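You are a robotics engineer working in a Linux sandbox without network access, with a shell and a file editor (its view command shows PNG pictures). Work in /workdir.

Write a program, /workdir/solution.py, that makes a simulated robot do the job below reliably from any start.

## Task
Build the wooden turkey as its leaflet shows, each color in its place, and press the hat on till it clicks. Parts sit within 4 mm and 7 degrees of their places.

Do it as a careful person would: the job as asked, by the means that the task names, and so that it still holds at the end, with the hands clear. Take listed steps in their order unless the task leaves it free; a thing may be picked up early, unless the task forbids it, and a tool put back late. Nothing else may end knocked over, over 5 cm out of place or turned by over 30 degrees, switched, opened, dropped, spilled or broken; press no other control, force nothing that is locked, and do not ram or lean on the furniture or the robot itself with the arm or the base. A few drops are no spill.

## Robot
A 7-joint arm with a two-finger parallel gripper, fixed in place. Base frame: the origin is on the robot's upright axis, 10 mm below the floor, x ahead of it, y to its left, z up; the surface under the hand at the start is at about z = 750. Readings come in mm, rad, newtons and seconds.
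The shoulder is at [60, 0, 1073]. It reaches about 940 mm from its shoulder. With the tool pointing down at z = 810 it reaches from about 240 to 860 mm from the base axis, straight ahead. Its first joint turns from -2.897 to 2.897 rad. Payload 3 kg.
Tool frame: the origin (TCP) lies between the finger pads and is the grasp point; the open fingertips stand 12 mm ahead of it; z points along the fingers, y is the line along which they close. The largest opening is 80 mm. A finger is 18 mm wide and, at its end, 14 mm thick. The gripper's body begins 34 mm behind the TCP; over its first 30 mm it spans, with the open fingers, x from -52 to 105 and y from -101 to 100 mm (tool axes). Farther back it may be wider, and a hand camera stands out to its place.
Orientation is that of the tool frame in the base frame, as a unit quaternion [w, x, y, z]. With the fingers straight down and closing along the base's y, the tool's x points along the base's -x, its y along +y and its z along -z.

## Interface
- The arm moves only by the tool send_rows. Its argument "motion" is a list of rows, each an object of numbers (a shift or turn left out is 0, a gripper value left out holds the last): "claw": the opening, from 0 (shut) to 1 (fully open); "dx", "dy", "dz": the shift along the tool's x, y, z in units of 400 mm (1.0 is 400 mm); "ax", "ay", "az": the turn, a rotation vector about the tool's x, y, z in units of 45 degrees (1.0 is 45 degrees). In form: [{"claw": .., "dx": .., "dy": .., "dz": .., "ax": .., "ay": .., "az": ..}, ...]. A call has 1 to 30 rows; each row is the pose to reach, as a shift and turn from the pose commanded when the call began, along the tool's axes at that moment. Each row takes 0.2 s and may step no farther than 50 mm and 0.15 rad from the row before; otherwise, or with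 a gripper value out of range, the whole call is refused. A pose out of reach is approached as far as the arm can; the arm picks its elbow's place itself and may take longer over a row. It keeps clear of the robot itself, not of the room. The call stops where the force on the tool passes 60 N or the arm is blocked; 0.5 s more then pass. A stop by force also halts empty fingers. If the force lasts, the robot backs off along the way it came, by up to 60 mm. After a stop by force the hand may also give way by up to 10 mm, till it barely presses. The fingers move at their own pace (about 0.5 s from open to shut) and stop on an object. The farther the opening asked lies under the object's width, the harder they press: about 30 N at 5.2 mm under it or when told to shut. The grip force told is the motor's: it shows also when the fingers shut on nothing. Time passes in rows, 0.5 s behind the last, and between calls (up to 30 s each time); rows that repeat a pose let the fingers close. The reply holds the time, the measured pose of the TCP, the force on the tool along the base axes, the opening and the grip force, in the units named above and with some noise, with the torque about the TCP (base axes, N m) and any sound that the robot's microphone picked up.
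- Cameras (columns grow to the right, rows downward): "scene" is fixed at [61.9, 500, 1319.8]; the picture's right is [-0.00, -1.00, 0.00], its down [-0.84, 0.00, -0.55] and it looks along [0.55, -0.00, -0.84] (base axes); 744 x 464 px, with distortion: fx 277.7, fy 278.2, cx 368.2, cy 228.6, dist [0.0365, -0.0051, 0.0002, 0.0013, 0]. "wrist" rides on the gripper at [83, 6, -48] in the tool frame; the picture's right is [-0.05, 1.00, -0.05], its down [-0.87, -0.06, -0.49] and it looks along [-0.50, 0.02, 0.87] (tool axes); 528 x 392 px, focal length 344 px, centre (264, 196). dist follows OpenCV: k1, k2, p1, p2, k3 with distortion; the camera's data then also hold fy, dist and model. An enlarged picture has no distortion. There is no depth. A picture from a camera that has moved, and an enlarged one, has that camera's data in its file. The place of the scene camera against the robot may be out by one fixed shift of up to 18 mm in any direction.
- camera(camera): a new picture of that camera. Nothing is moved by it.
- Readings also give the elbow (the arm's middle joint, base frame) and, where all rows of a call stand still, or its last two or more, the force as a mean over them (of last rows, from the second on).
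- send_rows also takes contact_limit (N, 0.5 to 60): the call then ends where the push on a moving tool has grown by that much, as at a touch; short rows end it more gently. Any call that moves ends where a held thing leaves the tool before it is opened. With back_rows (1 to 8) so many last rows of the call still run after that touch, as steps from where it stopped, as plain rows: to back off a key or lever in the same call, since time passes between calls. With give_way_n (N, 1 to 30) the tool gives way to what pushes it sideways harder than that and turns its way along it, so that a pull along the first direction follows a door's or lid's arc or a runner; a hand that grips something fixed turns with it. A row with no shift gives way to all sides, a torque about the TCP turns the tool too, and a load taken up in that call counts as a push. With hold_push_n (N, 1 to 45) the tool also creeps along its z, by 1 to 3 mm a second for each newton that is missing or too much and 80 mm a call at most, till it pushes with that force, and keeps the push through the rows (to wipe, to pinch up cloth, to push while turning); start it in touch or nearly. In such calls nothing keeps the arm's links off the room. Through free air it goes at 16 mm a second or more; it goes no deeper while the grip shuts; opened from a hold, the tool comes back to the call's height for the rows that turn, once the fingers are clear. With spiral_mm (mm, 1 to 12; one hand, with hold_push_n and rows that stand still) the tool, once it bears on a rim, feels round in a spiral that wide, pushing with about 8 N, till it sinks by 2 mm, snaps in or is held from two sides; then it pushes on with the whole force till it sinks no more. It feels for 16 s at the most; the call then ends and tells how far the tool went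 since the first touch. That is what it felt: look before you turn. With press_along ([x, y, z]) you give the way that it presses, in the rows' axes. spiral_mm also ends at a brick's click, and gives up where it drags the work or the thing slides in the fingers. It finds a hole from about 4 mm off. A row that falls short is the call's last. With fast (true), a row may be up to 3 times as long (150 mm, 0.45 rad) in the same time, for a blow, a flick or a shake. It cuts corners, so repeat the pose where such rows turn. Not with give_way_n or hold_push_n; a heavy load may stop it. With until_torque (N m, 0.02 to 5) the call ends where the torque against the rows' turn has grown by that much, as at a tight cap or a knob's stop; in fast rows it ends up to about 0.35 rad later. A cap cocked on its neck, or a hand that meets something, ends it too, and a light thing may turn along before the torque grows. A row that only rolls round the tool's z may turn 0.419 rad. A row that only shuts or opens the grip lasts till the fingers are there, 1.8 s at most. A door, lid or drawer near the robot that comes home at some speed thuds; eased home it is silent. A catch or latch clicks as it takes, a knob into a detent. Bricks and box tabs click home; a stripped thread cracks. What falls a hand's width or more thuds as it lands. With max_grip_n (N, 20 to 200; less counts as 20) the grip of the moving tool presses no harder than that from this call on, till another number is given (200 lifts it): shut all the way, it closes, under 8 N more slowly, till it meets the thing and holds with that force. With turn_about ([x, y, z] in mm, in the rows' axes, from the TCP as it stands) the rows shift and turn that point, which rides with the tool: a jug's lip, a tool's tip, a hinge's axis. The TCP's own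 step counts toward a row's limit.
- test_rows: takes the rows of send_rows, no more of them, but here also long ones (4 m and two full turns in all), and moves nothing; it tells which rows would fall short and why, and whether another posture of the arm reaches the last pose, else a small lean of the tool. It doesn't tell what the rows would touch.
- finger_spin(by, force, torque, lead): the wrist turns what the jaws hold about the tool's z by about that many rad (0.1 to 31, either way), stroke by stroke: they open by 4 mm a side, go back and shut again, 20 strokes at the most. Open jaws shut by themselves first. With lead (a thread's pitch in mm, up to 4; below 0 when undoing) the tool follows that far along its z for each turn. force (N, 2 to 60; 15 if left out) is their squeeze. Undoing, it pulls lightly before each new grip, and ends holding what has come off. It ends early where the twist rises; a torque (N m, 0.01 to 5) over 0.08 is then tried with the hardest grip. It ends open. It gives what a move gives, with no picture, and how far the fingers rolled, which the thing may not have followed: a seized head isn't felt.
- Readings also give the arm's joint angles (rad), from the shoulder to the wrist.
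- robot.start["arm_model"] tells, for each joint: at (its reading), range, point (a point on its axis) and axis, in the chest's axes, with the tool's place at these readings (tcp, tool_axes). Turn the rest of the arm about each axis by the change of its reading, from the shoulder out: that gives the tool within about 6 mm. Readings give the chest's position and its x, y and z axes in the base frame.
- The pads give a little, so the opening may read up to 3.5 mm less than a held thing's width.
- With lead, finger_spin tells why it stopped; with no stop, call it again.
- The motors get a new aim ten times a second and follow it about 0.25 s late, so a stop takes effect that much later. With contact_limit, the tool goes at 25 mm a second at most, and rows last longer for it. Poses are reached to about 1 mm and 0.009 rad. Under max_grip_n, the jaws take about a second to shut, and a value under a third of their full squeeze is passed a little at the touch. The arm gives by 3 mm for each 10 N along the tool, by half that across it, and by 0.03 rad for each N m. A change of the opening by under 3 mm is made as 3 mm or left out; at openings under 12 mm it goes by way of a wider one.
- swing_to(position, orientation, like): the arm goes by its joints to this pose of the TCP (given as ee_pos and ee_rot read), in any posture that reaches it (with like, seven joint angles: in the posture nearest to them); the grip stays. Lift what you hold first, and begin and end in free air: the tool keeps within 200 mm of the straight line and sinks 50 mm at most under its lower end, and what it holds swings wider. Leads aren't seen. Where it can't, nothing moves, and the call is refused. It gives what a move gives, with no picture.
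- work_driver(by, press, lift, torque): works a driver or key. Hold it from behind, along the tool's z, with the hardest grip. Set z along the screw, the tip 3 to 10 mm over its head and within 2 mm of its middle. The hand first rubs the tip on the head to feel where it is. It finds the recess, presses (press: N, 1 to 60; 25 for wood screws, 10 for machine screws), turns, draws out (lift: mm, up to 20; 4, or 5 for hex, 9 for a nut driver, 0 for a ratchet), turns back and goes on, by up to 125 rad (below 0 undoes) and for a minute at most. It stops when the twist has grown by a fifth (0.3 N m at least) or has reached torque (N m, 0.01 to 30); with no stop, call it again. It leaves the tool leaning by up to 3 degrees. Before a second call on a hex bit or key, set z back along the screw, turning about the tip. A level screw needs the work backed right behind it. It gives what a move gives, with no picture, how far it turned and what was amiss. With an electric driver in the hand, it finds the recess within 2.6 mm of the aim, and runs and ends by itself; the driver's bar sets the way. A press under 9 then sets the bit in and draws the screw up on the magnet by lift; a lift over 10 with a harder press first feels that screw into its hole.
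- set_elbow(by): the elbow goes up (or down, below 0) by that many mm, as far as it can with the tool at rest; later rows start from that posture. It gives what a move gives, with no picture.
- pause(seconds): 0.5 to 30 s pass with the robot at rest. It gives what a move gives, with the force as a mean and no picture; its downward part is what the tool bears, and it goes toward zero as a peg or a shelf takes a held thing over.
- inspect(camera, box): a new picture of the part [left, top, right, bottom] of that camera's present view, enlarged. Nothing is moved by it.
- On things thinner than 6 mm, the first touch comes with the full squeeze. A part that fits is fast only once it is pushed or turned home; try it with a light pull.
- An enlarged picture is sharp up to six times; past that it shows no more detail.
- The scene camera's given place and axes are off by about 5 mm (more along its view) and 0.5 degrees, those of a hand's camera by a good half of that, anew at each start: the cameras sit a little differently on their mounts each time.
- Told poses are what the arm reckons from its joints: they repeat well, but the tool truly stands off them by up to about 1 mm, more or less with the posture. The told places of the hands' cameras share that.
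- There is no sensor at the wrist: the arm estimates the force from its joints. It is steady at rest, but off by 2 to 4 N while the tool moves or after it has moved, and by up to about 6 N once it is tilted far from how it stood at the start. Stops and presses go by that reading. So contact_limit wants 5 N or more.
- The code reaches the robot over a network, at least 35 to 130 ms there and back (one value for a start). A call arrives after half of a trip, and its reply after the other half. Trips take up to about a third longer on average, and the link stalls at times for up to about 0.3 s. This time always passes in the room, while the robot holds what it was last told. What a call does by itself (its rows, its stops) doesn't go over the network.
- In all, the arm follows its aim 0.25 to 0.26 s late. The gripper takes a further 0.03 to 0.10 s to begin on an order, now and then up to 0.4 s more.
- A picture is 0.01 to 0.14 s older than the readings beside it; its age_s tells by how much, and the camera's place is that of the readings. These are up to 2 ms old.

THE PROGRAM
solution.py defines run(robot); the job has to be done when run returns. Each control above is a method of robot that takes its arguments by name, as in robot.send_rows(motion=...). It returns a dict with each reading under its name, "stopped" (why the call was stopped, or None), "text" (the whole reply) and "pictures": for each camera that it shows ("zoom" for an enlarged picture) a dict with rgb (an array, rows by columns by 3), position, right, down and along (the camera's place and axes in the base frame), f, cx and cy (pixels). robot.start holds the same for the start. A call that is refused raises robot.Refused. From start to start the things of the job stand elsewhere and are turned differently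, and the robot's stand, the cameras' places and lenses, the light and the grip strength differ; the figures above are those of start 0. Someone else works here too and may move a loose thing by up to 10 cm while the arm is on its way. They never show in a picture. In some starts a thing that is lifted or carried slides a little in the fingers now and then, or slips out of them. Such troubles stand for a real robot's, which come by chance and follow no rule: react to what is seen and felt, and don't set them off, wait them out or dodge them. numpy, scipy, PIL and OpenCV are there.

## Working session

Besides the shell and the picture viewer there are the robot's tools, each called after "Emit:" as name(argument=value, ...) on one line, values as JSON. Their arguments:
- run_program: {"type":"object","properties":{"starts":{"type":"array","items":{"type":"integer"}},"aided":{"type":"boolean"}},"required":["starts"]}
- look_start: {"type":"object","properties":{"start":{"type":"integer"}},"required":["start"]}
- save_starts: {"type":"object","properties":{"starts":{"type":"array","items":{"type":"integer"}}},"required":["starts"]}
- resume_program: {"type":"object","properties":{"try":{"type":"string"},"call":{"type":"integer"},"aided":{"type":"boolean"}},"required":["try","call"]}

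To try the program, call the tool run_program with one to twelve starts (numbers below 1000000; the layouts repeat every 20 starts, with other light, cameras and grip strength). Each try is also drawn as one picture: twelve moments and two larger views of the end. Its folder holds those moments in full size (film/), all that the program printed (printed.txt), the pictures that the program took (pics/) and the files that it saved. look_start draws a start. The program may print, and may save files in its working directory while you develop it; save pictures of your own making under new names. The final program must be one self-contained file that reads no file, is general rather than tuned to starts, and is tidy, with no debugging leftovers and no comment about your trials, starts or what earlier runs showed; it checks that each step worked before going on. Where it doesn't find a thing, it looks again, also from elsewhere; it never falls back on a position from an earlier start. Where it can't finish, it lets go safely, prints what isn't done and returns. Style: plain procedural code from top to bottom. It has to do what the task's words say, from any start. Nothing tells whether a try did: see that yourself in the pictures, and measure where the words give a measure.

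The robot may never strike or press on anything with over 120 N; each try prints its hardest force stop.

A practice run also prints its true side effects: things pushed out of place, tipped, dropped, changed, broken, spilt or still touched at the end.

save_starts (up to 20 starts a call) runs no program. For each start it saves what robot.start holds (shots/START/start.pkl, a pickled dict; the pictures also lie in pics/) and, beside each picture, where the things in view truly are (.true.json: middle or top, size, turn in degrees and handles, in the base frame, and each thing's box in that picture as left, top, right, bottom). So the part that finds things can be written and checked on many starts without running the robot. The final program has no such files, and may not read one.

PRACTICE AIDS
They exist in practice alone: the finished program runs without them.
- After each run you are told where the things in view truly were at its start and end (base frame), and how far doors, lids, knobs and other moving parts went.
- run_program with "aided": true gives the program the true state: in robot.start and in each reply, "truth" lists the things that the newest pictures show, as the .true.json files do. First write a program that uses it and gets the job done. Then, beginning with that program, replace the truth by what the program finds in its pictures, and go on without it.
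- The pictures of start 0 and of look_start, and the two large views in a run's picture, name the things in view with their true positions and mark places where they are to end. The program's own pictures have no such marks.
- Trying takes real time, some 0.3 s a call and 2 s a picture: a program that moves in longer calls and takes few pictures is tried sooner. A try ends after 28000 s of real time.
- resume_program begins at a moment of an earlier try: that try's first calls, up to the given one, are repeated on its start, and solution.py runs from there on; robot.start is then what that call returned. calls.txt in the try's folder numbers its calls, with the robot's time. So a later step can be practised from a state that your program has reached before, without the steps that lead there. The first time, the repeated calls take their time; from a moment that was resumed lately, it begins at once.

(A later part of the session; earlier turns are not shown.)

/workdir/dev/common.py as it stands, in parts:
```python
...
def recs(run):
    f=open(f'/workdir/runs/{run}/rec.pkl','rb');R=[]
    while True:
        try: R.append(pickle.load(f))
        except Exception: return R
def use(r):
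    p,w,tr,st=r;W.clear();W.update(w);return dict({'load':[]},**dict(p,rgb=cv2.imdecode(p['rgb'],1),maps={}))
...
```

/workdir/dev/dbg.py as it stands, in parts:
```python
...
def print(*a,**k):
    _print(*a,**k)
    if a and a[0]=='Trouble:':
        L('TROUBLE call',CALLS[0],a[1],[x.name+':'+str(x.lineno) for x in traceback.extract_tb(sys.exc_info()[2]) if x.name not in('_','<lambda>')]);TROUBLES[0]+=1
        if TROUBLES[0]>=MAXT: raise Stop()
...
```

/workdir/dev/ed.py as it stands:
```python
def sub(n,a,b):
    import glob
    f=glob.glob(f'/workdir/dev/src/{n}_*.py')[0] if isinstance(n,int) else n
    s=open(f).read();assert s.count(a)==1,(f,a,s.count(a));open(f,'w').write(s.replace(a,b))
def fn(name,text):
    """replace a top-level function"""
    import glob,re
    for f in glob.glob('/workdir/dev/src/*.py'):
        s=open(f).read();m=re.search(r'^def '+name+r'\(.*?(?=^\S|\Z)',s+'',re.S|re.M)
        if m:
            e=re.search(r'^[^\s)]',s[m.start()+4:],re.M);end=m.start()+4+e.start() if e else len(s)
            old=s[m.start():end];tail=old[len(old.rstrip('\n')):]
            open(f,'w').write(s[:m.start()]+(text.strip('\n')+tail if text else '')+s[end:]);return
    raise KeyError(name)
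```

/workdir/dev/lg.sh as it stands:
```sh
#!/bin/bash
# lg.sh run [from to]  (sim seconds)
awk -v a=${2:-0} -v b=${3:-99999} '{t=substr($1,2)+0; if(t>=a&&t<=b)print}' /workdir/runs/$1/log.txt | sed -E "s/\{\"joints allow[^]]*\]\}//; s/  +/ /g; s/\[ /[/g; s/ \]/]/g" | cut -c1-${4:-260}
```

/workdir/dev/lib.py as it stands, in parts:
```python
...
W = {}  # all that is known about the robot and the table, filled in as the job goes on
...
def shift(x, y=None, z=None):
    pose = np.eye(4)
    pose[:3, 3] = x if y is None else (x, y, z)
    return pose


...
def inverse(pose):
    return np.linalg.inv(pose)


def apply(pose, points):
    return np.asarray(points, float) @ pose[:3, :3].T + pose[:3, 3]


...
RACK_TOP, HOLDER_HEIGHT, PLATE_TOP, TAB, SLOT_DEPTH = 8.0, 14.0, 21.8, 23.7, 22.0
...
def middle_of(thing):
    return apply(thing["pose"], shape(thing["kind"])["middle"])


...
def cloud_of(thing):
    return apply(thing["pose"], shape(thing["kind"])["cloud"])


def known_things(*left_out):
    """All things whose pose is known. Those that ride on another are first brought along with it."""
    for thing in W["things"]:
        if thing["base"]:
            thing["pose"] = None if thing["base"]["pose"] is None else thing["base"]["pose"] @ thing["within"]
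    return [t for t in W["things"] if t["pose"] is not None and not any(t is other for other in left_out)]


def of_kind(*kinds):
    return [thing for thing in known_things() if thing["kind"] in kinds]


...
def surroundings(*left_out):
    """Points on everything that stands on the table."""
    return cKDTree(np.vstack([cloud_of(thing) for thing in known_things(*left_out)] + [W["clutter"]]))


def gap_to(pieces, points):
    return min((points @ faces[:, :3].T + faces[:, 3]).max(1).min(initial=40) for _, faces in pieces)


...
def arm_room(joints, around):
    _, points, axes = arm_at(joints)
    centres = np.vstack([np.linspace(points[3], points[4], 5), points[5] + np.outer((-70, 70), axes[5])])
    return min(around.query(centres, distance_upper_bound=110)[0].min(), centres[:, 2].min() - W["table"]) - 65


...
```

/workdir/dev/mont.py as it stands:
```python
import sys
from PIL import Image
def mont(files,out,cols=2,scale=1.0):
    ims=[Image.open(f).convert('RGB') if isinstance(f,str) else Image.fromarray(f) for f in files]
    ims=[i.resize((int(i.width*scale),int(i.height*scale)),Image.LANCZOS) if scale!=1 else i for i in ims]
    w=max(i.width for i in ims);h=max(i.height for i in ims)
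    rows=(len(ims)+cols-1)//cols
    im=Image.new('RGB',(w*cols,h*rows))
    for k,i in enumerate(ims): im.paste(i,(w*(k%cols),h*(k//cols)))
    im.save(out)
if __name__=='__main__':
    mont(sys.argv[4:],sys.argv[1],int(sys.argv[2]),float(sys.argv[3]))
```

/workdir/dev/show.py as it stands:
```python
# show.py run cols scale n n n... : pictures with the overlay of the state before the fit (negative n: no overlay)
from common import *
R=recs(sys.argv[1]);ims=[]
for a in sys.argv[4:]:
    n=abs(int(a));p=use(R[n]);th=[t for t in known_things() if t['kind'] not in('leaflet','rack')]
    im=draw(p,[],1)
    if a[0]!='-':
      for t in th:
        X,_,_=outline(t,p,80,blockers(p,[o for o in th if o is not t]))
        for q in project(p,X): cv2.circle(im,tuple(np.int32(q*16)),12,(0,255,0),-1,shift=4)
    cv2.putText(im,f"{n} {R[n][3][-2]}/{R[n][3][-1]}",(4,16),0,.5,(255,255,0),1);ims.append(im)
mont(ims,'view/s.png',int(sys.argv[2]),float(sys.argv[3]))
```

View /workdir/view/s.png

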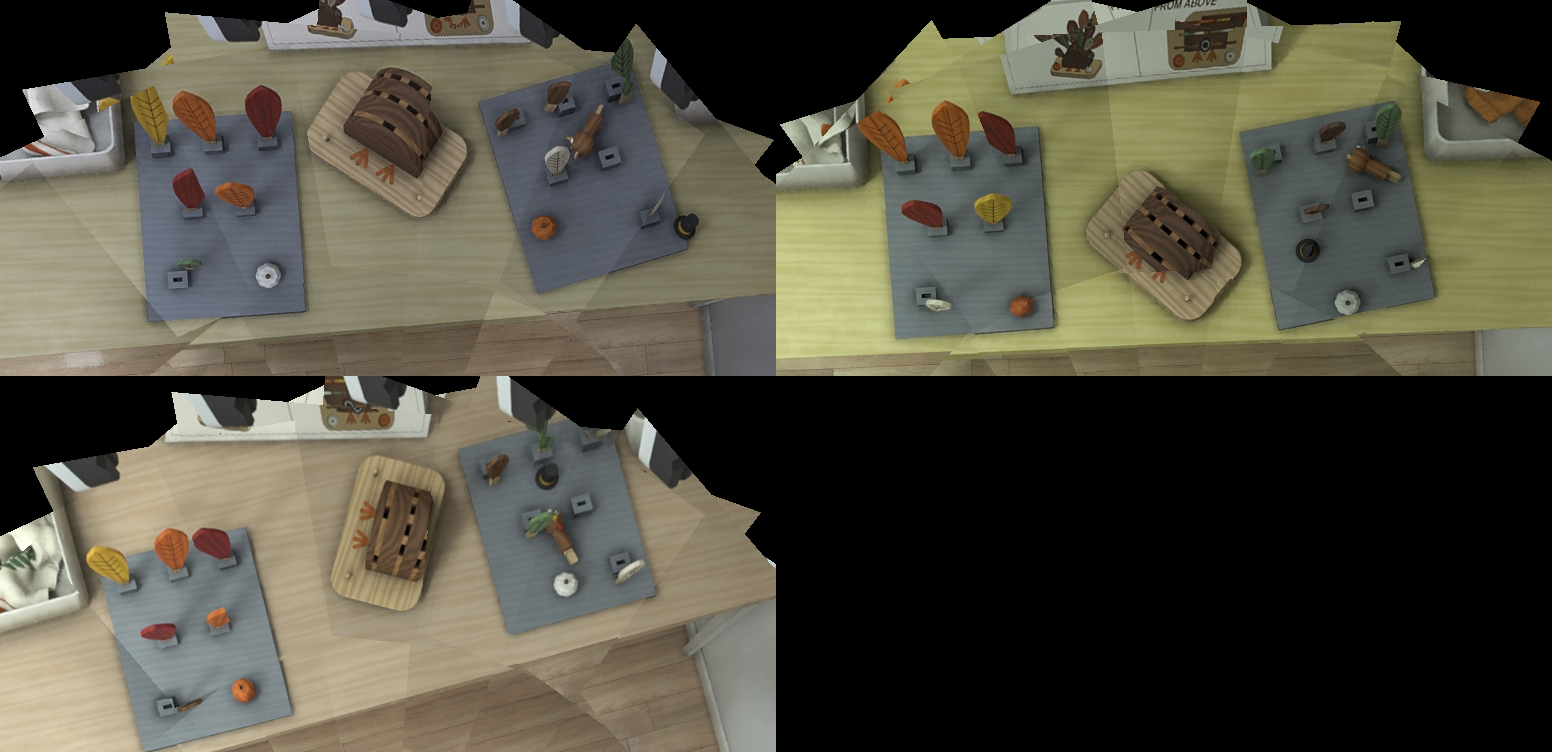

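Emit:
run_program(starts=[54,56,57,53], aided=true)

```text
start 54: the program ran to its end; ended at 1023 s after 670 calls; force stops 0; side effects: turkey head is still touched; picture: runs/015_start54/film.png
truly, at the start (base frame, mm): turkey body middle [413.0, 251.0, 798.0], turned 161.0 degrees; large orange feather middle [250.0, 448.0, 819.0], turned -36.0 degrees; large orange feather middle [276.0, 558.0, 819.0], turned -36.0 degrees; large yellow feather middle [207.0, 610.0, 819.0], turned -36.0 degrees; large red feather middle [346.0, 507.0, 819.0], turned -36.0 degrees; large red feather middle [179.0, 500.0, 819.0], turned -36.0 degrees; small green feather middle [610.0, 63.0, 799.0], turned 142.0 degrees; small cream feather middle [640.0, 196.0, 799.0], turned 142.0 degrees; small cream feather middle [73.0, 416.0, 799.0], turned 152.0 degrees; small green feather middle [708.0, 142.0, 799.0], turned 142.0 degrees; turkey wing middle [751.0, 74.0, 789.0], turned 160.0 degrees; turkey wing middle [638.0, -75.0, 789.0], turned 142.0 degrees; turkey head middle [629.0, -17.0, 769.0], turned 114.0 degrees; orange pumpkin middle [206.0, 347.0, 773.0], turned 45.0 degrees; white pumpkin middle [503.0, -11.0, 773.0], turned 11.0 degrees; turkey hat middle [545.0, 103.0, 768.0], turned -145.0 degrees
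truly, at the end (base frame, mm): turkey body middle [414.0, 250.0, 798.0], turned 162.0 degrees; large orange feather middle [443.0, 187.0, 880.0], turned -18.0 degrees; large orange feather middle [477.0, 176.0, 852.0], turned -18.0 degrees; large yellow feather middle [397.0, 200.0, 891.0], turned -18.0 degrees; large red feather middle [319.0, 229.0, 852.0], turned -18.0 degrees; large red feather middle [353.0, 217.0, 880.0], turned 162.0 degrees; small green feather middle [355.0, 245.0, 853.0], turned 162.0 degrees; small cream feather middle [426.0, 221.0, 869.0], turned 162.0 degrees; small cream feather middle [387.0, 234.0, 869.0], turned 162.0 degrees; small green feather middle [458.0, 210.0, 853.0], turned 162.0 degrees; turkey head middle [86.0, 424.0, 917.0], turned -39.0 degrees; orange pumpkin middle [206.0, 347.0, 773.0], turned 45.0 degrees; white pumpkin middle [503.0, -11.0, 773.0], turned 11.0 degrees; turkey hat middle [545.0, 103.0, 768.0], turned -145.0 degrees; large feather rack middle [207.0, 465.0, 759.0], turned -36.0 degrees; tea towel middle [169.0, 795.0, 772.0], its own corners [[260.0, 880.0, 752.0], [133.0, 828.0, 752.0], [109.0, 711.0, 752.0], [310.0, 807.0, 797.0]], 29% lying open
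ooyrr gccg ow 0.992
Trouble: the holder is not where it was
Trouble: the holder is not where it was
Trouble: the holder is not where it was

start 56: the program ran to its end; ended at 999 s after 664 calls; force stops 0; side effects: turkey head is still touched; picture: runs/015_start56/film.png
truly, at the start (base frame, mm): turkey body middle [497.0, 240.0, 782.0], turned -12.0 degrees; large red feather middle [276.0, 494.0, 802.0], turned -55.0 degrees; large orange feather middle [385.0, 517.0, 802.0], turned -55.0 degrees; large yellow feather middle [337.0, 587.0, 802.0], turned -55.0 degrees; large red feather middle [433.0, 448.0, 802.0], turned -55.0 degrees; large orange feather middle [325.0, 424.0, 802.0], turned -55.0 degrees; small green feather middle [634.0, -130.0, 783.0], turned 129.0 degrees; small cream feather middle [693.0, 128.0, 783.0], turned -51.0 degrees; small green feather middle [801.0, -3.0, 783.0], turned 129.0 degrees; small cream feather middle [170.0, 457.0, 783.0], turned -55.0 degrees; turkey wing middle [755.0, 38.0, 773.0], turned 146.0 degrees; turkey wing middle [629.0, 53.0, 773.0], turned 125.0 degrees; turkey head middle [689.0, 63.0, 753.0], turned -66.0 degrees; orange pumpkin middle [222.0, 369.0, 757.0], turned 117.0 degrees; white pumpkin middle [586.0, 32.0, 757.0], turned 43.0 degrees; turkey hat middle [522.0, -21.0, 752.0], turned -147.0 degrees
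truly, at the end (base frame, mm): turkey body middle [497.0, 240.0, 782.0], turned -12.0 degrees; large red feather middle [553.0, 278.0, 862.0], turned -12.0 degrees; large orange feather middle [587.0, 271.0, 835.0], turned -12.0 degrees; large yellow feather middle [508.0, 288.0, 872.0], turned -12.0 degrees; large red feather middle [428.0, 306.0, 835.0], turned -12.0 degrees; large orange feather middle [463.0, 298.0, 862.0], turned 168.0 degrees; small green feather middle [450.0, 274.0, 835.0], turned -12.0 degrees; small cream feather middle [554.0, 251.0, 836.0], turned 168.0 degrees; small green feather middle [522.0, 258.0, 851.0], turned -12.0 degrees; small cream feather middle [483.0, 267.0, 851.0], turned -12.0 degrees; turkey wing middle [430.0, 245.0, 806.0], turned 168.0 degrees; turkey wing middle [561.0, 217.0, 806.0], turned 168.0 degrees; turkey head middle [320.0, 420.0, 900.0], turned -55.0 degrees; orange pumpkin middle [222.0, 369.0, 757.0], turned 117.0 degrees; white pumpkin middle [586.0, 32.0, 757.0], turned 43.0 degrees; turkey hat middle [522.0, -21.0, 752.0], turned -147.0 degrees
royro gcgc ow 0.97
Trouble: the holder is not where it was
Trouble: the holder is not where it was
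Trouble: the holder is not where it was

start 57: the program ran to its end; ended at 1038 s after 682 calls; force stops 0; side effects: turkey right is still touched; picture: runs/015_start57/film.png
truly, at the start (base frame, mm): turkey body middle [408.0, 278.0, 785.0], turned 77.0 degrees; large orange feather middle [199.0, 451.0, 806.0], turned -40.0 degrees; large red feather middle [232.0, 558.0, 806.0], turned -40.0 degrees; large yellow feather middle [166.0, 612.0, 806.0], turned -40.0 degrees; large orange feather middle [297.0, 503.0, 806.0], turned -40.0 degrees; large red feather middle [133.0, 506.0, 806.0], turned -40.0 degrees; small cream feather middle [684.0, 139.0, 787.0], turned 121.0 degrees; small cream feather middle [613.0, -53.0, 787.0], turned -42.0 degrees; small green feather middle [635.0, 234.0, 787.0], turned 137.0 degrees; small green feather middle [39.0, 442.0, 787.0], turned 139.0 degrees; turkey wing middle [774.0, 79.0, 777.0], turned -49.0 degrees; turkey wing middle [594.0, 109.0, 777.0], turned 138.0 degrees; turkey head middle [724.0, 45.0, 757.0], turned -69.0 degrees; white pumpkin middle [510.0, 33.0, 761.0], turned -39.0 degrees; orange pumpkin middle [155.0, 335.0, 761.0], turned 110.0 degrees; turkey hat middle [561.0, 154.0, 756.0], turned -17.0 degrees
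truly, at the end (base frame, mm): turkey body middle [408.0, 278.0, 785.0], turned 77.0 degrees; large orange feather middle [370.0, 335.0, 866.0], turned -103.0 degrees; large red feather middle [378.0, 370.0, 839.0], turned -103.0 degrees; large yellow feather middle [358.0, 290.0, 876.0], turned -103.0 degrees; large orange feather middle [341.0, 210.0, 839.0], turned -103.0 degrees; large red feather middle [349.0, 245.0, 866.0], turned -103.0 degrees; small cream feather middle [374.0, 231.0, 840.0], turned 77.0 degrees; small cream feather middle [381.0, 264.0, 855.0], turned -103.0 degrees; small green feather middle [397.0, 336.0, 840.0], turned 77.0 degrees; small green feather middle [390.0, 303.0, 855.0], turned 77.0 degrees; turkey wing middle [432.0, 342.0, 810.0], turned 77.0 degrees; turkey head middle [723.0, 54.0, 755.0], turned -43.0 degrees; white pumpkin middle [515.0, 37.0, 761.0], turned -38.0 degrees; orange pumpkin middle [155.0, 335.0, 761.0], turned 110.0 degrees; turkey hat middle [566.0, 159.0, 756.0], turned -17.0 degrees; small feather rack middle [625.0, 77.0, 747.0], turned -42.0 degrees
oryor ccgg wo 0.979
Trouble: a move fell short (stopped in row 11: the force on the tool changed by as much as was asked; the commanded pose now lies on the row's line, as far along as the tool got)
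Trouble: a move fell short (stopped in row 10: the force on the tool changed by as much as was asked; the commanded pose now lies on the row's line, as far along as the tool got)
Trouble: a move fell short (stopped in row 11: the force on the tool changed by as much as was asked; the commanded pose now lies on the row's line, as far along as the tool got)

start 53: the program ran to its end; ended at 664 s after 509 calls; force stops 0; side effects: turkey small2 is still touched; picture: runs/015_start53/film.png
truly, at the start (base frame, mm): turkey body middle [467.0, 269.0, 786.0], turned -114.0 degrees; large orange feather middle [357.0, 577.0, 806.0], turned -58.0 degrees; large orange feather middle [295.0, 490.0, 806.0], turned -58.0 degrees; large yellow feather middle [314.0, 646.0, 806.0], turned -58.0 degrees; large red feather middle [400.0, 508.0, 806.0], turned -58.0 degrees; large red feather middle [252.0, 560.0, 806.0], turned -58.0 degrees; small cream feather middle [147.0, 530.0, 788.0], turned -57.0 degrees; small green feather middle [573.0, -79.0, 788.0], turned 137.0 degrees; small green feather middle [715.0, 64.0, 788.0], turned -43.0 degrees; small cream feather middle [634.0, 128.0, 788.0], turned -48.0 degrees; turkey wing middle [543.0, 60.0, 778.0], turned -54.0 degrees; turkey wing middle [584.0, 155.0, 778.0], turned -35.0 degrees; turkey head middle [501.0, -10.0, 757.0], turned 13.0 degrees; white pumpkin middle [494.0, 65.0, 763.0], turned -92.0 degrees; orange pumpkin middle [206.0, 418.0, 763.0], turned -58.0 degrees; turkey hat middle [626.0, -84.0, 758.0], turned -85.0 degrees
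truly, at the end (base frame, mm): turkey body middle [469.0, 270.0, 786.0], turned -113.0 degrees; large yellow feather middle [513.0, 252.0, 873.0], turned -114.0 degrees; large red feather middle [497.0, 210.0, 863.0], turned -113.0 degrees; large red feather middle [481.0, 179.0, 837.0], turned -113.0 degrees; small cream feather middle [508.0, 309.0, 838.0], turned 67.0 degrees; small green feather middle [573.0, -79.0, 788.0], turned 137.0 degrees; small green feather middle [715.0, 63.0, 788.0], turned -43.0 degrees; small cream feather middle [282.0, 482.0, 912.0], turned -56.0 degrees; turkey wing middle [544.0, 60.0, 778.0], turned -54.0 degrees; turkey wing middle [584.0, 155.0, 778.0], turned -35.0 degrees; turkey head middle [501.0, -10.0, 757.0], turned 13.0 degrees; white pumpkin middle [495.0, 65.0, 763.0], turned -92.0 degrees; orange pumpkin middle [204.0, 417.0, 763.0], turned -58.0 degrees; turkey hat middle [626.0, -84.0, 758.0], turned -85.0 degrees; large feather rack middle [262.0, 518.0, 750.0], turned -58.0 degrees; tea towel middle [316.0, 838.0, 761.0], its own corners [[417.0, 918.0, 743.0], [291.0, 881.0, 743.0], [237.0, 761.0, 743.0], [448.0, 867.0, 745.0]], 28% lying open
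ooyrr cggc wo 0.934
Trouble: the cream small did not go in
Trouble: the body is not where it was
Trouble: the holder is not where it was
```

```bash
cd /workdir
for s in 54 56 57 53; do echo == $s; grep -n -B12 -m1 TROUBLE runs/015_start$s/log.txt | sed -E "s/^[0-9]+.//; s/  +/ /g; s/\[ /[/g; s/ \]/]/g" | cut -c1-170; done
```

```text
== 54
[737|59] follow cream small [133, 134, 135] [0.76, 0.76] [1.2 -0.3 0.9 -0.6 -2.6 -0.1] 
[737|59] follow dark wing [133, 134, 135] [0.84, 0.84] [-0.1 0.8 -0.4 -0. -1.3 -0.5] 
[737|59] follow dark wing [133, 134, 135] [0.77, 0.71] [-0.8 -1.5 0.2 -1.5 -0.1 -0.7] 
[737|59] ADV call 529
[750|60] EXAMINE brown head 138 [0.94, 0.78, 0.97, 0.93] [-1.9 -4.1 -0.4 3.5 -1.8 32.3] at [634.9 -20.8 767.5] lean 82.6
[750|103] FETCH call 538 brown head cost 2.1 w 36.8 tilt 33 to holder
[784|103] follow brown head [139] [0.93, 0.93] [-0.1 0.3 0.4 0.3 0.2 -1.] 
[787|103] follow brown head [140] [0.94, 0.94] [-0. -0. 0.1 0.1 0.1 -0.9] 
[796|103] hold 141 [0.89, 0.89, 0.88, 0.57] [1. 0.8 -0.5 1.1 -0.8 -2.3] w 33.6
[796|145] PUT call 551 brown head cost 1.5 to holder
[833|146] hold 142 [0.9, 0.9, 0.9, 0.89] [0. 0. 0. -0. -0. 0.] w 33.6
[833|146] follow holder [142] [0.0, 0.0] [0. -0. 0. 0. 0. 0.] NO
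[833|146] TROUBLE call 555 the holder is not where it was ['run:1490', 'build:1443', 'advance:1420', 'put:1349', 'check_base:1316']
== 56
[733|62] follow cream small [133, 134, 135] [0.93, 0.93] [-0. -0.2 0. -0.1 0.1 -0.1] 
[733|62] follow dark wing [133, 134, 135] [0.93, 0.93] [-0.1 -0.2 -0.2 -0.6 2.5 -0.6] 
[733|63] follow dark wing [133, 134, 135] [0.92, 0.92] [0.4 -0.7 -0.4 -1.1 -2.8 0.2] 
[733|63] ADV call 527
[746|63] EXAMINE brown head 138 [0.9, 0.9, 0.9, 0.9] [-0.9 -0.5 -0.1 -0.2 0.2 -0.4] at [688.1 64. 753.3] lean 82.8
[746|110] FETCH call 536 brown head cost 3.0 w 43.7 tilt 23 to holder
[780|110] follow brown head [139] [0.82, 0.82] [0. -0.3 -0.1 -0.1 -0.1 0.4] 
[782|110] follow brown head [140] [0.78, 0.78] [0.1 0. 0.3 -0.1 -0.1 0.2] 
[791|110] hold 141 [0.77, 0.77, 0.77, 0.57] [-0.1 -0.1 -0.2 -0.4 0.4 0.3] w 42.1
[791|156] PUT call 549 brown head cost 1.9 to holder
[826|156] hold 142 [0.79, 0.79, 0.79, 0.67] [0.5 0.6 -0. 0.3 -0.2 0.4] w 42.1
[826|156] follow holder [142] [0.0, 0.0] [0. -0. 0. -0. -0. -0.] NO
[826|156] TROUBLE call 552 the holder is not where it was ['run:1490', 'build:1443', 'advance:1420', 'put:1349', 'check_base:1316']
== 57
[750|69] follow green small [133, 134, 135] [0.87, 0.87] [-1.7 0.3 0.3 0.5 2. 0.3] 
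[750|69] follow green small [133, 134, 135] [0.86, 0.86] [-0.1 0.2 0.2 0.3 -0.2 0.7] 
[750|69] follow cream small [133, 134, 135] [0.92, 0.92] [0.2 0.1 1. 0.1 -0.3 0.2] 
[750|70] follow cream small [133, 134, 135] [0.91, 0.91] [-0.1 0. 0.1 0. -0.1 -0.2] 
[750|70] follow dark wing [133, 134, 135] [0.86, 0.85] [-1.1 0.1 -0.7 1.6 -0.9 1.3] 
[750|70] follow dark wing [133, 134, 135] [0.81, 0.81] [-0.5 -0.6 -0.1 -0.7 -1. 0.7] 
[750|70] ADV call 525
[763|70] EXAMINE brown head 138 [0.9, 0.9, 0.9, 0.9] [-0.8 -0.6 0. -0.4 0.7 -0.] at [724.2 45.9 758.] lean 83.1
[763|118] FETCH call 534 brown head cost 4.3 w 44.0 tilt 23 to holder
[797|118] follow brown head [139] [0.84, 0.84] [-0.1 0. 0.8 0.1 -0.2 0.7] 
[800|118] follow brown head [140] [0.78, 0.77] [0.2 0. 0.3 -0.1 -0.4 0.1] 
[803|118] mv [-1.5 -2.5 8.5] F [-1.1 1.3 0.8] stopped in row 11: the force on the tool changed by as much as was ask 
[803|118] TROUBLE call 542 a move fell short (stopped in row 11: the force on the tool changed by as much as was asked; the commanded pose now lies on the row's line, as 
== 53
[490|55] hold 94 [0.56, 0.56, 0.42, 0.55] [0. 0. 0. 0. 0. 0.] w 30.2
[490|55] follow body [94] [0.63, 0.64] [-0.7 -0.1 0.1 -0. -0. -0.] 
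[493|55] mv [-5.1 -11.2 18.2] F [-3.2 -2.3 4.1] stopped in row 7: the force on the tool changed by as much as was aske 
[496|56] hold 95 [0.57, 0.24, 0.2, 0.52] [0. -0. 0. -0. 0. -0.] w 30.2
[496|56] follow body [95] [0.65, 0.64] [-0.2 0.2 0. -0. -0. 0.] 
[500|56] mv [-5.4 -11.9 17.7] F [-3.7 -2.2 1.1] stopped in row 8: the force on the tool changed by as much as was aske 
[503|56] hold 96 [0.53, 0.49, 0.29, 0.54] [0. -0. 0. -0. 0. -0.] w 30.2
[503|56] follow body [96] [0.59, 0.59] [0. 0. 0. 0. -0. -0.] 
[506|56] mv [-5.2 -11.5 17.3] F [-4.5 -1.6 3.4] stopped in row 7: the force on the tool changed by as much as was aske 
[510|56] hold 97 [0.57, 0.57, 0.28, 0.56] [0. 0. 0. -0. 0. -0.] w 30.2
[510|56] follow body [97] [0.6, 0.63] [-0.3 0.2 0. -0. -0. 0.1] 
[513|56] mv [-5.6 -11.8 17.7] F [-4.4 -0.8 1.9] stopped in row 9: the force on the tool changed by as much as was aske 
[514|56] TROUBLE call 380 the cream small did not go in ['run:1490', 'build:1443', 'advance:1420', 'put:1375']
```

```bash
cd /workdir && dev/lg.sh 015_start53 395 490 170; python dev/show.py 015_start53 3 0.9 87 89 90 91 92 93; cp view/s.png view/a.png; python dev/show.py 015_start57 3 0.9 137 139 140;cp view/s.png view/b.png; python dev/show.py 015_start54 3 0.9 140 141 142; python dev/mont.py view/c.png 1 1 view/b.png view/s.png
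```

```text
[400|52] follow cream small [79] [0.94, 0.94] [0. -0.3 0. -0.2 -0.3 -0.3] 
[403|52] follow cream small [80] [0.95, 0.95] [0. 0. 0.1 0. 0.1 0.] 
[412|52] hold 81 [0.93, 0.93, 0.93, 0.93] [0.3 0.3 0.1 0.1 -0.2 0.2] w 30.4
[412|52] PUT call 301 cream small cost 0.3 to body
[420|53] hold 82 [0.87, 0.88, 0.9, 0.74] [0.6 -0.8 0.2 -0.6 -0.3 0.4] w 30.4
[420|53] follow body [82] [0.8, 0.8] [-0.4 -0.6 -0. -0. 0. -0.2] 
[424|53] hold 83 [0.27, 0.18, 0.14, 0.21] [-0. 0. 0. -0. -0. -0.] w 30.4
[424|53] follow body [82, 83] [0.75, 0.75] [-0.1 0.2 0. -0. 0. 0.] 
[432|53] hold 84 [0.27, 0.17, 0.16, 0.27] [0. 0. 0. -0. 0. -0.] w 30.4
[432|53] follow body [84] [0.76, 0.76] [-0.3 0.4 -0.3 -0. -0. -0.] 
[432|53] release F [-1.4 -1.8 1.9]
[436|53] ADV call 317
[451|53] EXAMINE cream small 87 [0.9] [-0.3 -0.2 -0.4 -0.1 0.1 2.1] at [634. 128.1 788.3] lean 0.1
[451|54] FETCH call 328 cream small cost 4.3 w 31.7 tilt 45 to body
[457|54] follow cream small [88] [0.89, 0.89] [0.1 -0.4 0.1 -0.1 -0.2 0.4] 
[460|54] follow cream small [89] [0.91, 0.91] [0.2 -0.9 0.2 -0.4 -0. 0.] 
[468|54] hold 90 [0.88, 0.84, 0.88, 0.08] [-0.6 0.8 -0.1 0.1 0.6 0.1] w 30.2
[468|54] PUT call 341 cream small cost 2.3 to body
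[476|55] hold 91 [0.74, 0.74, 0.7, 0.74] [0. 0. -0. -0. -0. -0.] w 30.2
[476|55] follow body [91] [0.87, 0.87] [1.8 -0.9 0.1 -0. -0. 0.2] 
[479|55] mv [-0.2 0.3 -0.1] F [-3.5 -2.9 4.2] None 
[480|55] hold 92 [0.4, 0.55, 0.36, 0.37] [2.9 -14.6 3.4 -10.2 -2.4 2.] w 30.2
[480|55] follow body [91, 92] [0.89, 0.89] [0.2 0.1 0.1 -0. -0. 0.1] 
[483|55] hold 93 [0.58, 0.22, 0.62, 0.53] [-0. 0. 0. -0. -0. 0.] w 30.2
[483|55] follow body [91, 92, 93] [0.87, 0.87] [0. -0. 0. -0. -0. -0.] 
[486|55] mv [-5. -11.5 17.6] F [-3.2 -1. 4.4] stopped in row 7: the force on the tool changed by as much as was aske 
[490|55] hold 94 [0.56, 0.56, 0.42, 0.55] [0. 0. 0. 0. 0. 0.] w 30.2
[490|55] follow body [94] [0.63, 0.64] [-0.7 -0.1 0.1 -0. -0. -0.] 
```

View /workdir/view/a.png

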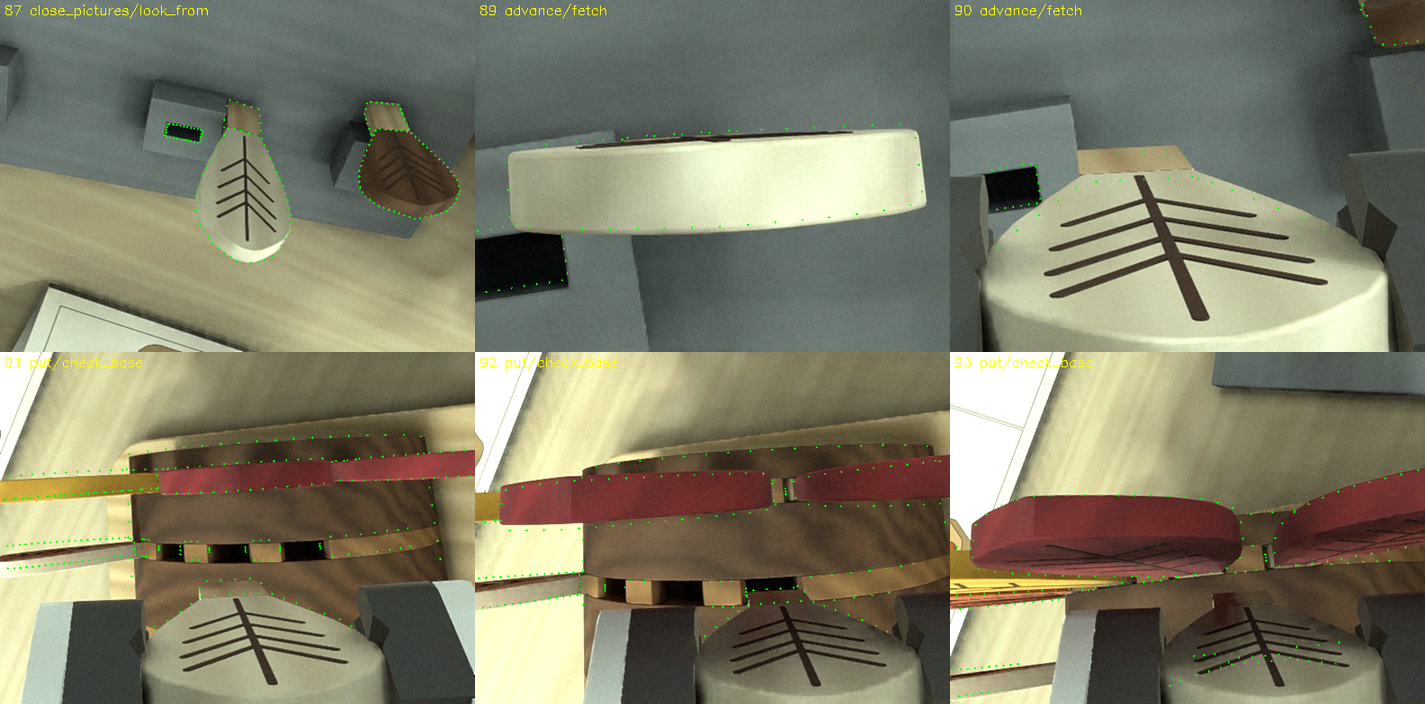

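View /workdir/view/c.png

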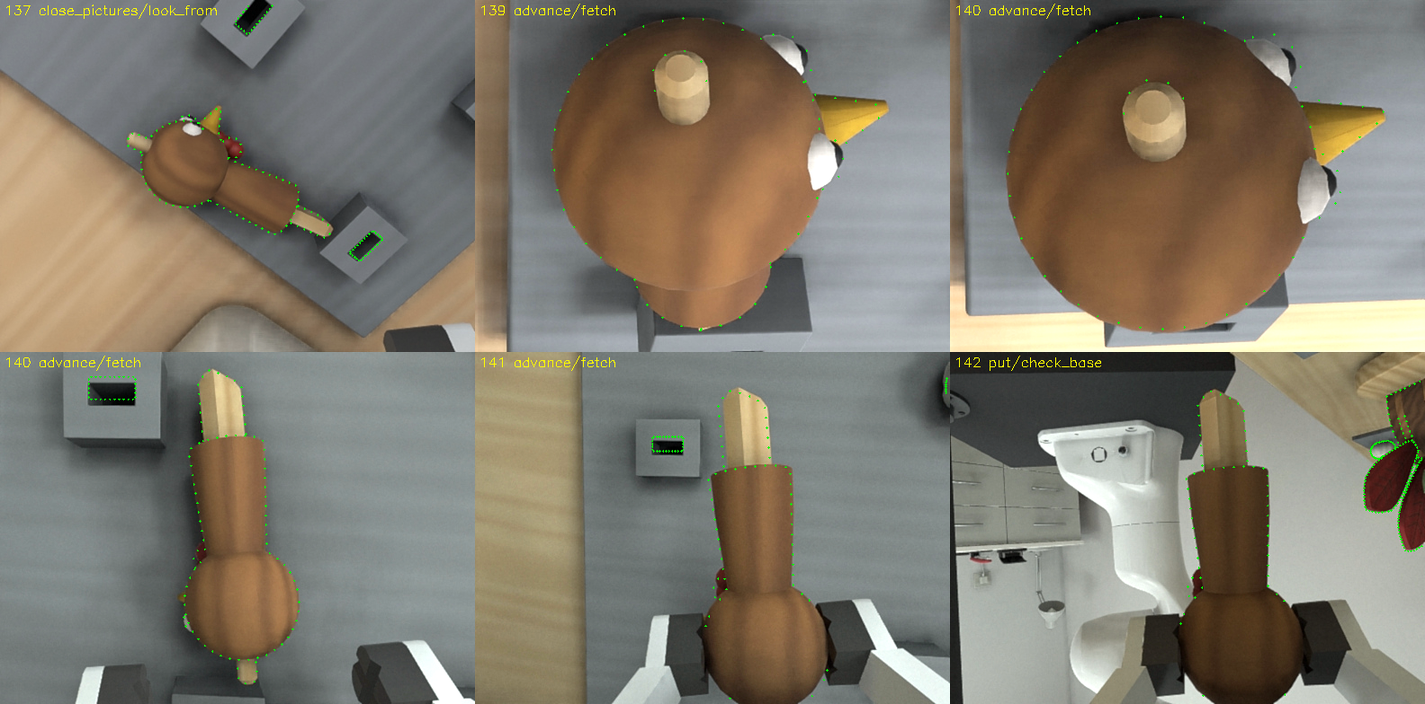

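```bash
cd /workdir && dev/lg.sh 015_start57 800 1100 150 | grep -v "follow.*\(large\|small\|wing\)"; cat > dev/t1.py <<'EOF'
from common import *
R=recs('015_start57');p=use(R[140]);T=W['tool']@shift(0,0,32);h=of_kind('head')[0]
print(T[:3,3],W['table'],W['opening'])
for t in known_things(h):
    loc=apply(inverse(T),cloud_of(t));g=[round(gap_to([pc],loc)) for pc in W['hand']];b=np.c_[loc[:,0],abs(loc[:,1])-W['opening']/2,loc[:,2]]
    if min(g)<30 or gap_to(W['finger'],b)<30: print(t['kind'],middle_of(t),g,gap_to(W['finger'],b))
loc=apply(inverse(T),W['clutter']);print([round(gap_to([pc],loc)) for pc in W['hand']],arm_room(W['joints'],surroundings(h)))
EOF
python dev/t1.py; ls runs/015_start57/film
```

```text
[800|118] follow brown head [140] [0.78, 0.77] [0.2 0. 0.3 -0.1 -0.4 0.1] 
[803|118] mv [-1.5 -2.5 8.5] F [-1.1 1.3 0.8] stopped in row 11: the force on the tool changed by as much as was ask 
[803|118] TROUBLE call 542 a move fell short (stopped in row 11: the force on the tool changed by as much as was asked; the commanded pose now lies on
[864|119] follow body [155, 156, 157] [0.79, 0.79] [0.1 -0.3 -0.3 0. 0. 0.1] 
[864|125] find head brown 0.78 (array([720., 51., 756.]), 82)
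[864|125] ADV call 595
[881|125] EXAMINE brown head 160 [0.91, 0.91, 0.91, 0.91] [-0.6 0.5 0.4 0.3 0.6 4.6] at [720.2 50.3 756.1] lean 82.9
[881|176] FETCH call 604 brown head cost 4.8 w 36.8 tilt 33 to holder
[918|176] follow brown head [161] [0.91, 0.91] [0.2 0.1 0.7 0.2 0.3 0.3] 
[921|176] follow brown head [162] [0.9, 0.9] [-0.1 0.3 0.1 0.1 0.2 0.3] 
[924|176] mv [-2.2 -4.2 9.7] F [-0.8 3. 1.8] stopped in row 10: the force on the tool changed by as much as was ask 
[924|176] TROUBLE call 612 a move fell short (stopped in row 10: the force on the tool changed by as much as was asked; the commanded pose now lies on
[928|176] mv [-0.9 -0.2 -1.] F [-1.4 1.6 0.2] None 
[954|177] mv [-1.3 0.8 -0.] F [-0.4 4. 0.7] None 
[982|178] follow body [177, 178, 179] [0.8, 0.8] [0.3 -0. 0. -0. 0. 0.1] 
[982|179] ADV call 665
[995|180] EXAMINE brown head 182 [0.91, 0.91, 0.91, 0.91] [-0.8 0.3 0.2 0.3 1.2 -0.2] at [721.4 51.4 756.2] lean 83.0
[995|228] FETCH call 674 brown head cost 4.9 w 36.8 tilt 33 to holder
[1032|228] follow brown head [183] [0.91, 0.91] [0.1 0. 0.8 0.2 0.2 0.5] 
[1035|228] follow brown head [184] [0.91, 0.91] [-0.1 0.3 0.1 0.2 0.3 0.4] 
[1038|228] mv [-1.8 -3.6 9.7] F [-1.8 0.9 5.4] stopped in row 11: the force on the tool changed by as much as was ask 
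[1038|228] TROUBLE call 682 a move fell short (stopped in row 11: the force on the tool changed by as much as was asked; the commanded pose now lies o
[1038|228] END
[710.59  23.8  765.64] 736.3270427405129 60.6
rack [618.09  71.93 741.65] [35, 40, 40, 40, 10] 3.7669337004247154
holder [658.03  52.12 752.65] [32, 38, 40, 40, 40] -2.375784745151055
holder [611.68 -53.28 752.01] [40, 40, 40, 40, 8] 40.0
00_0s.png
01_44s.png
02_68s.png
03_139s.png
04_197s.png
05_247s.png
06_346s.png
07_433s.png
08_596s.png
09_837s.png
10_928s.png
11_1038s.pngTraceback (most recent call last):
  File "/workdir/dev/t1.py", line 7, in <module>
    loc=apply(inverse(T),W['clutter']);print([round(gap_to([pc],loc)) for pc in W['hand']],arm_room(W['joints'],surroundings(h)))
  File "/workdir/dev/lib.py", line 36, in apply
    return np.asarray(points, float) @ pose[:3, :3].T + pose[:3, 3]
           ~~~~~~~~~~~~~~~~~~~~~~~~~~^~~~~~~~~~~~~~~~
ValueError: matmul: Input operand 0 does not have enough dimensions (has 0, gufunc core with signature (n?,k),(k,m?)->(n?,m?) requires 1)
```

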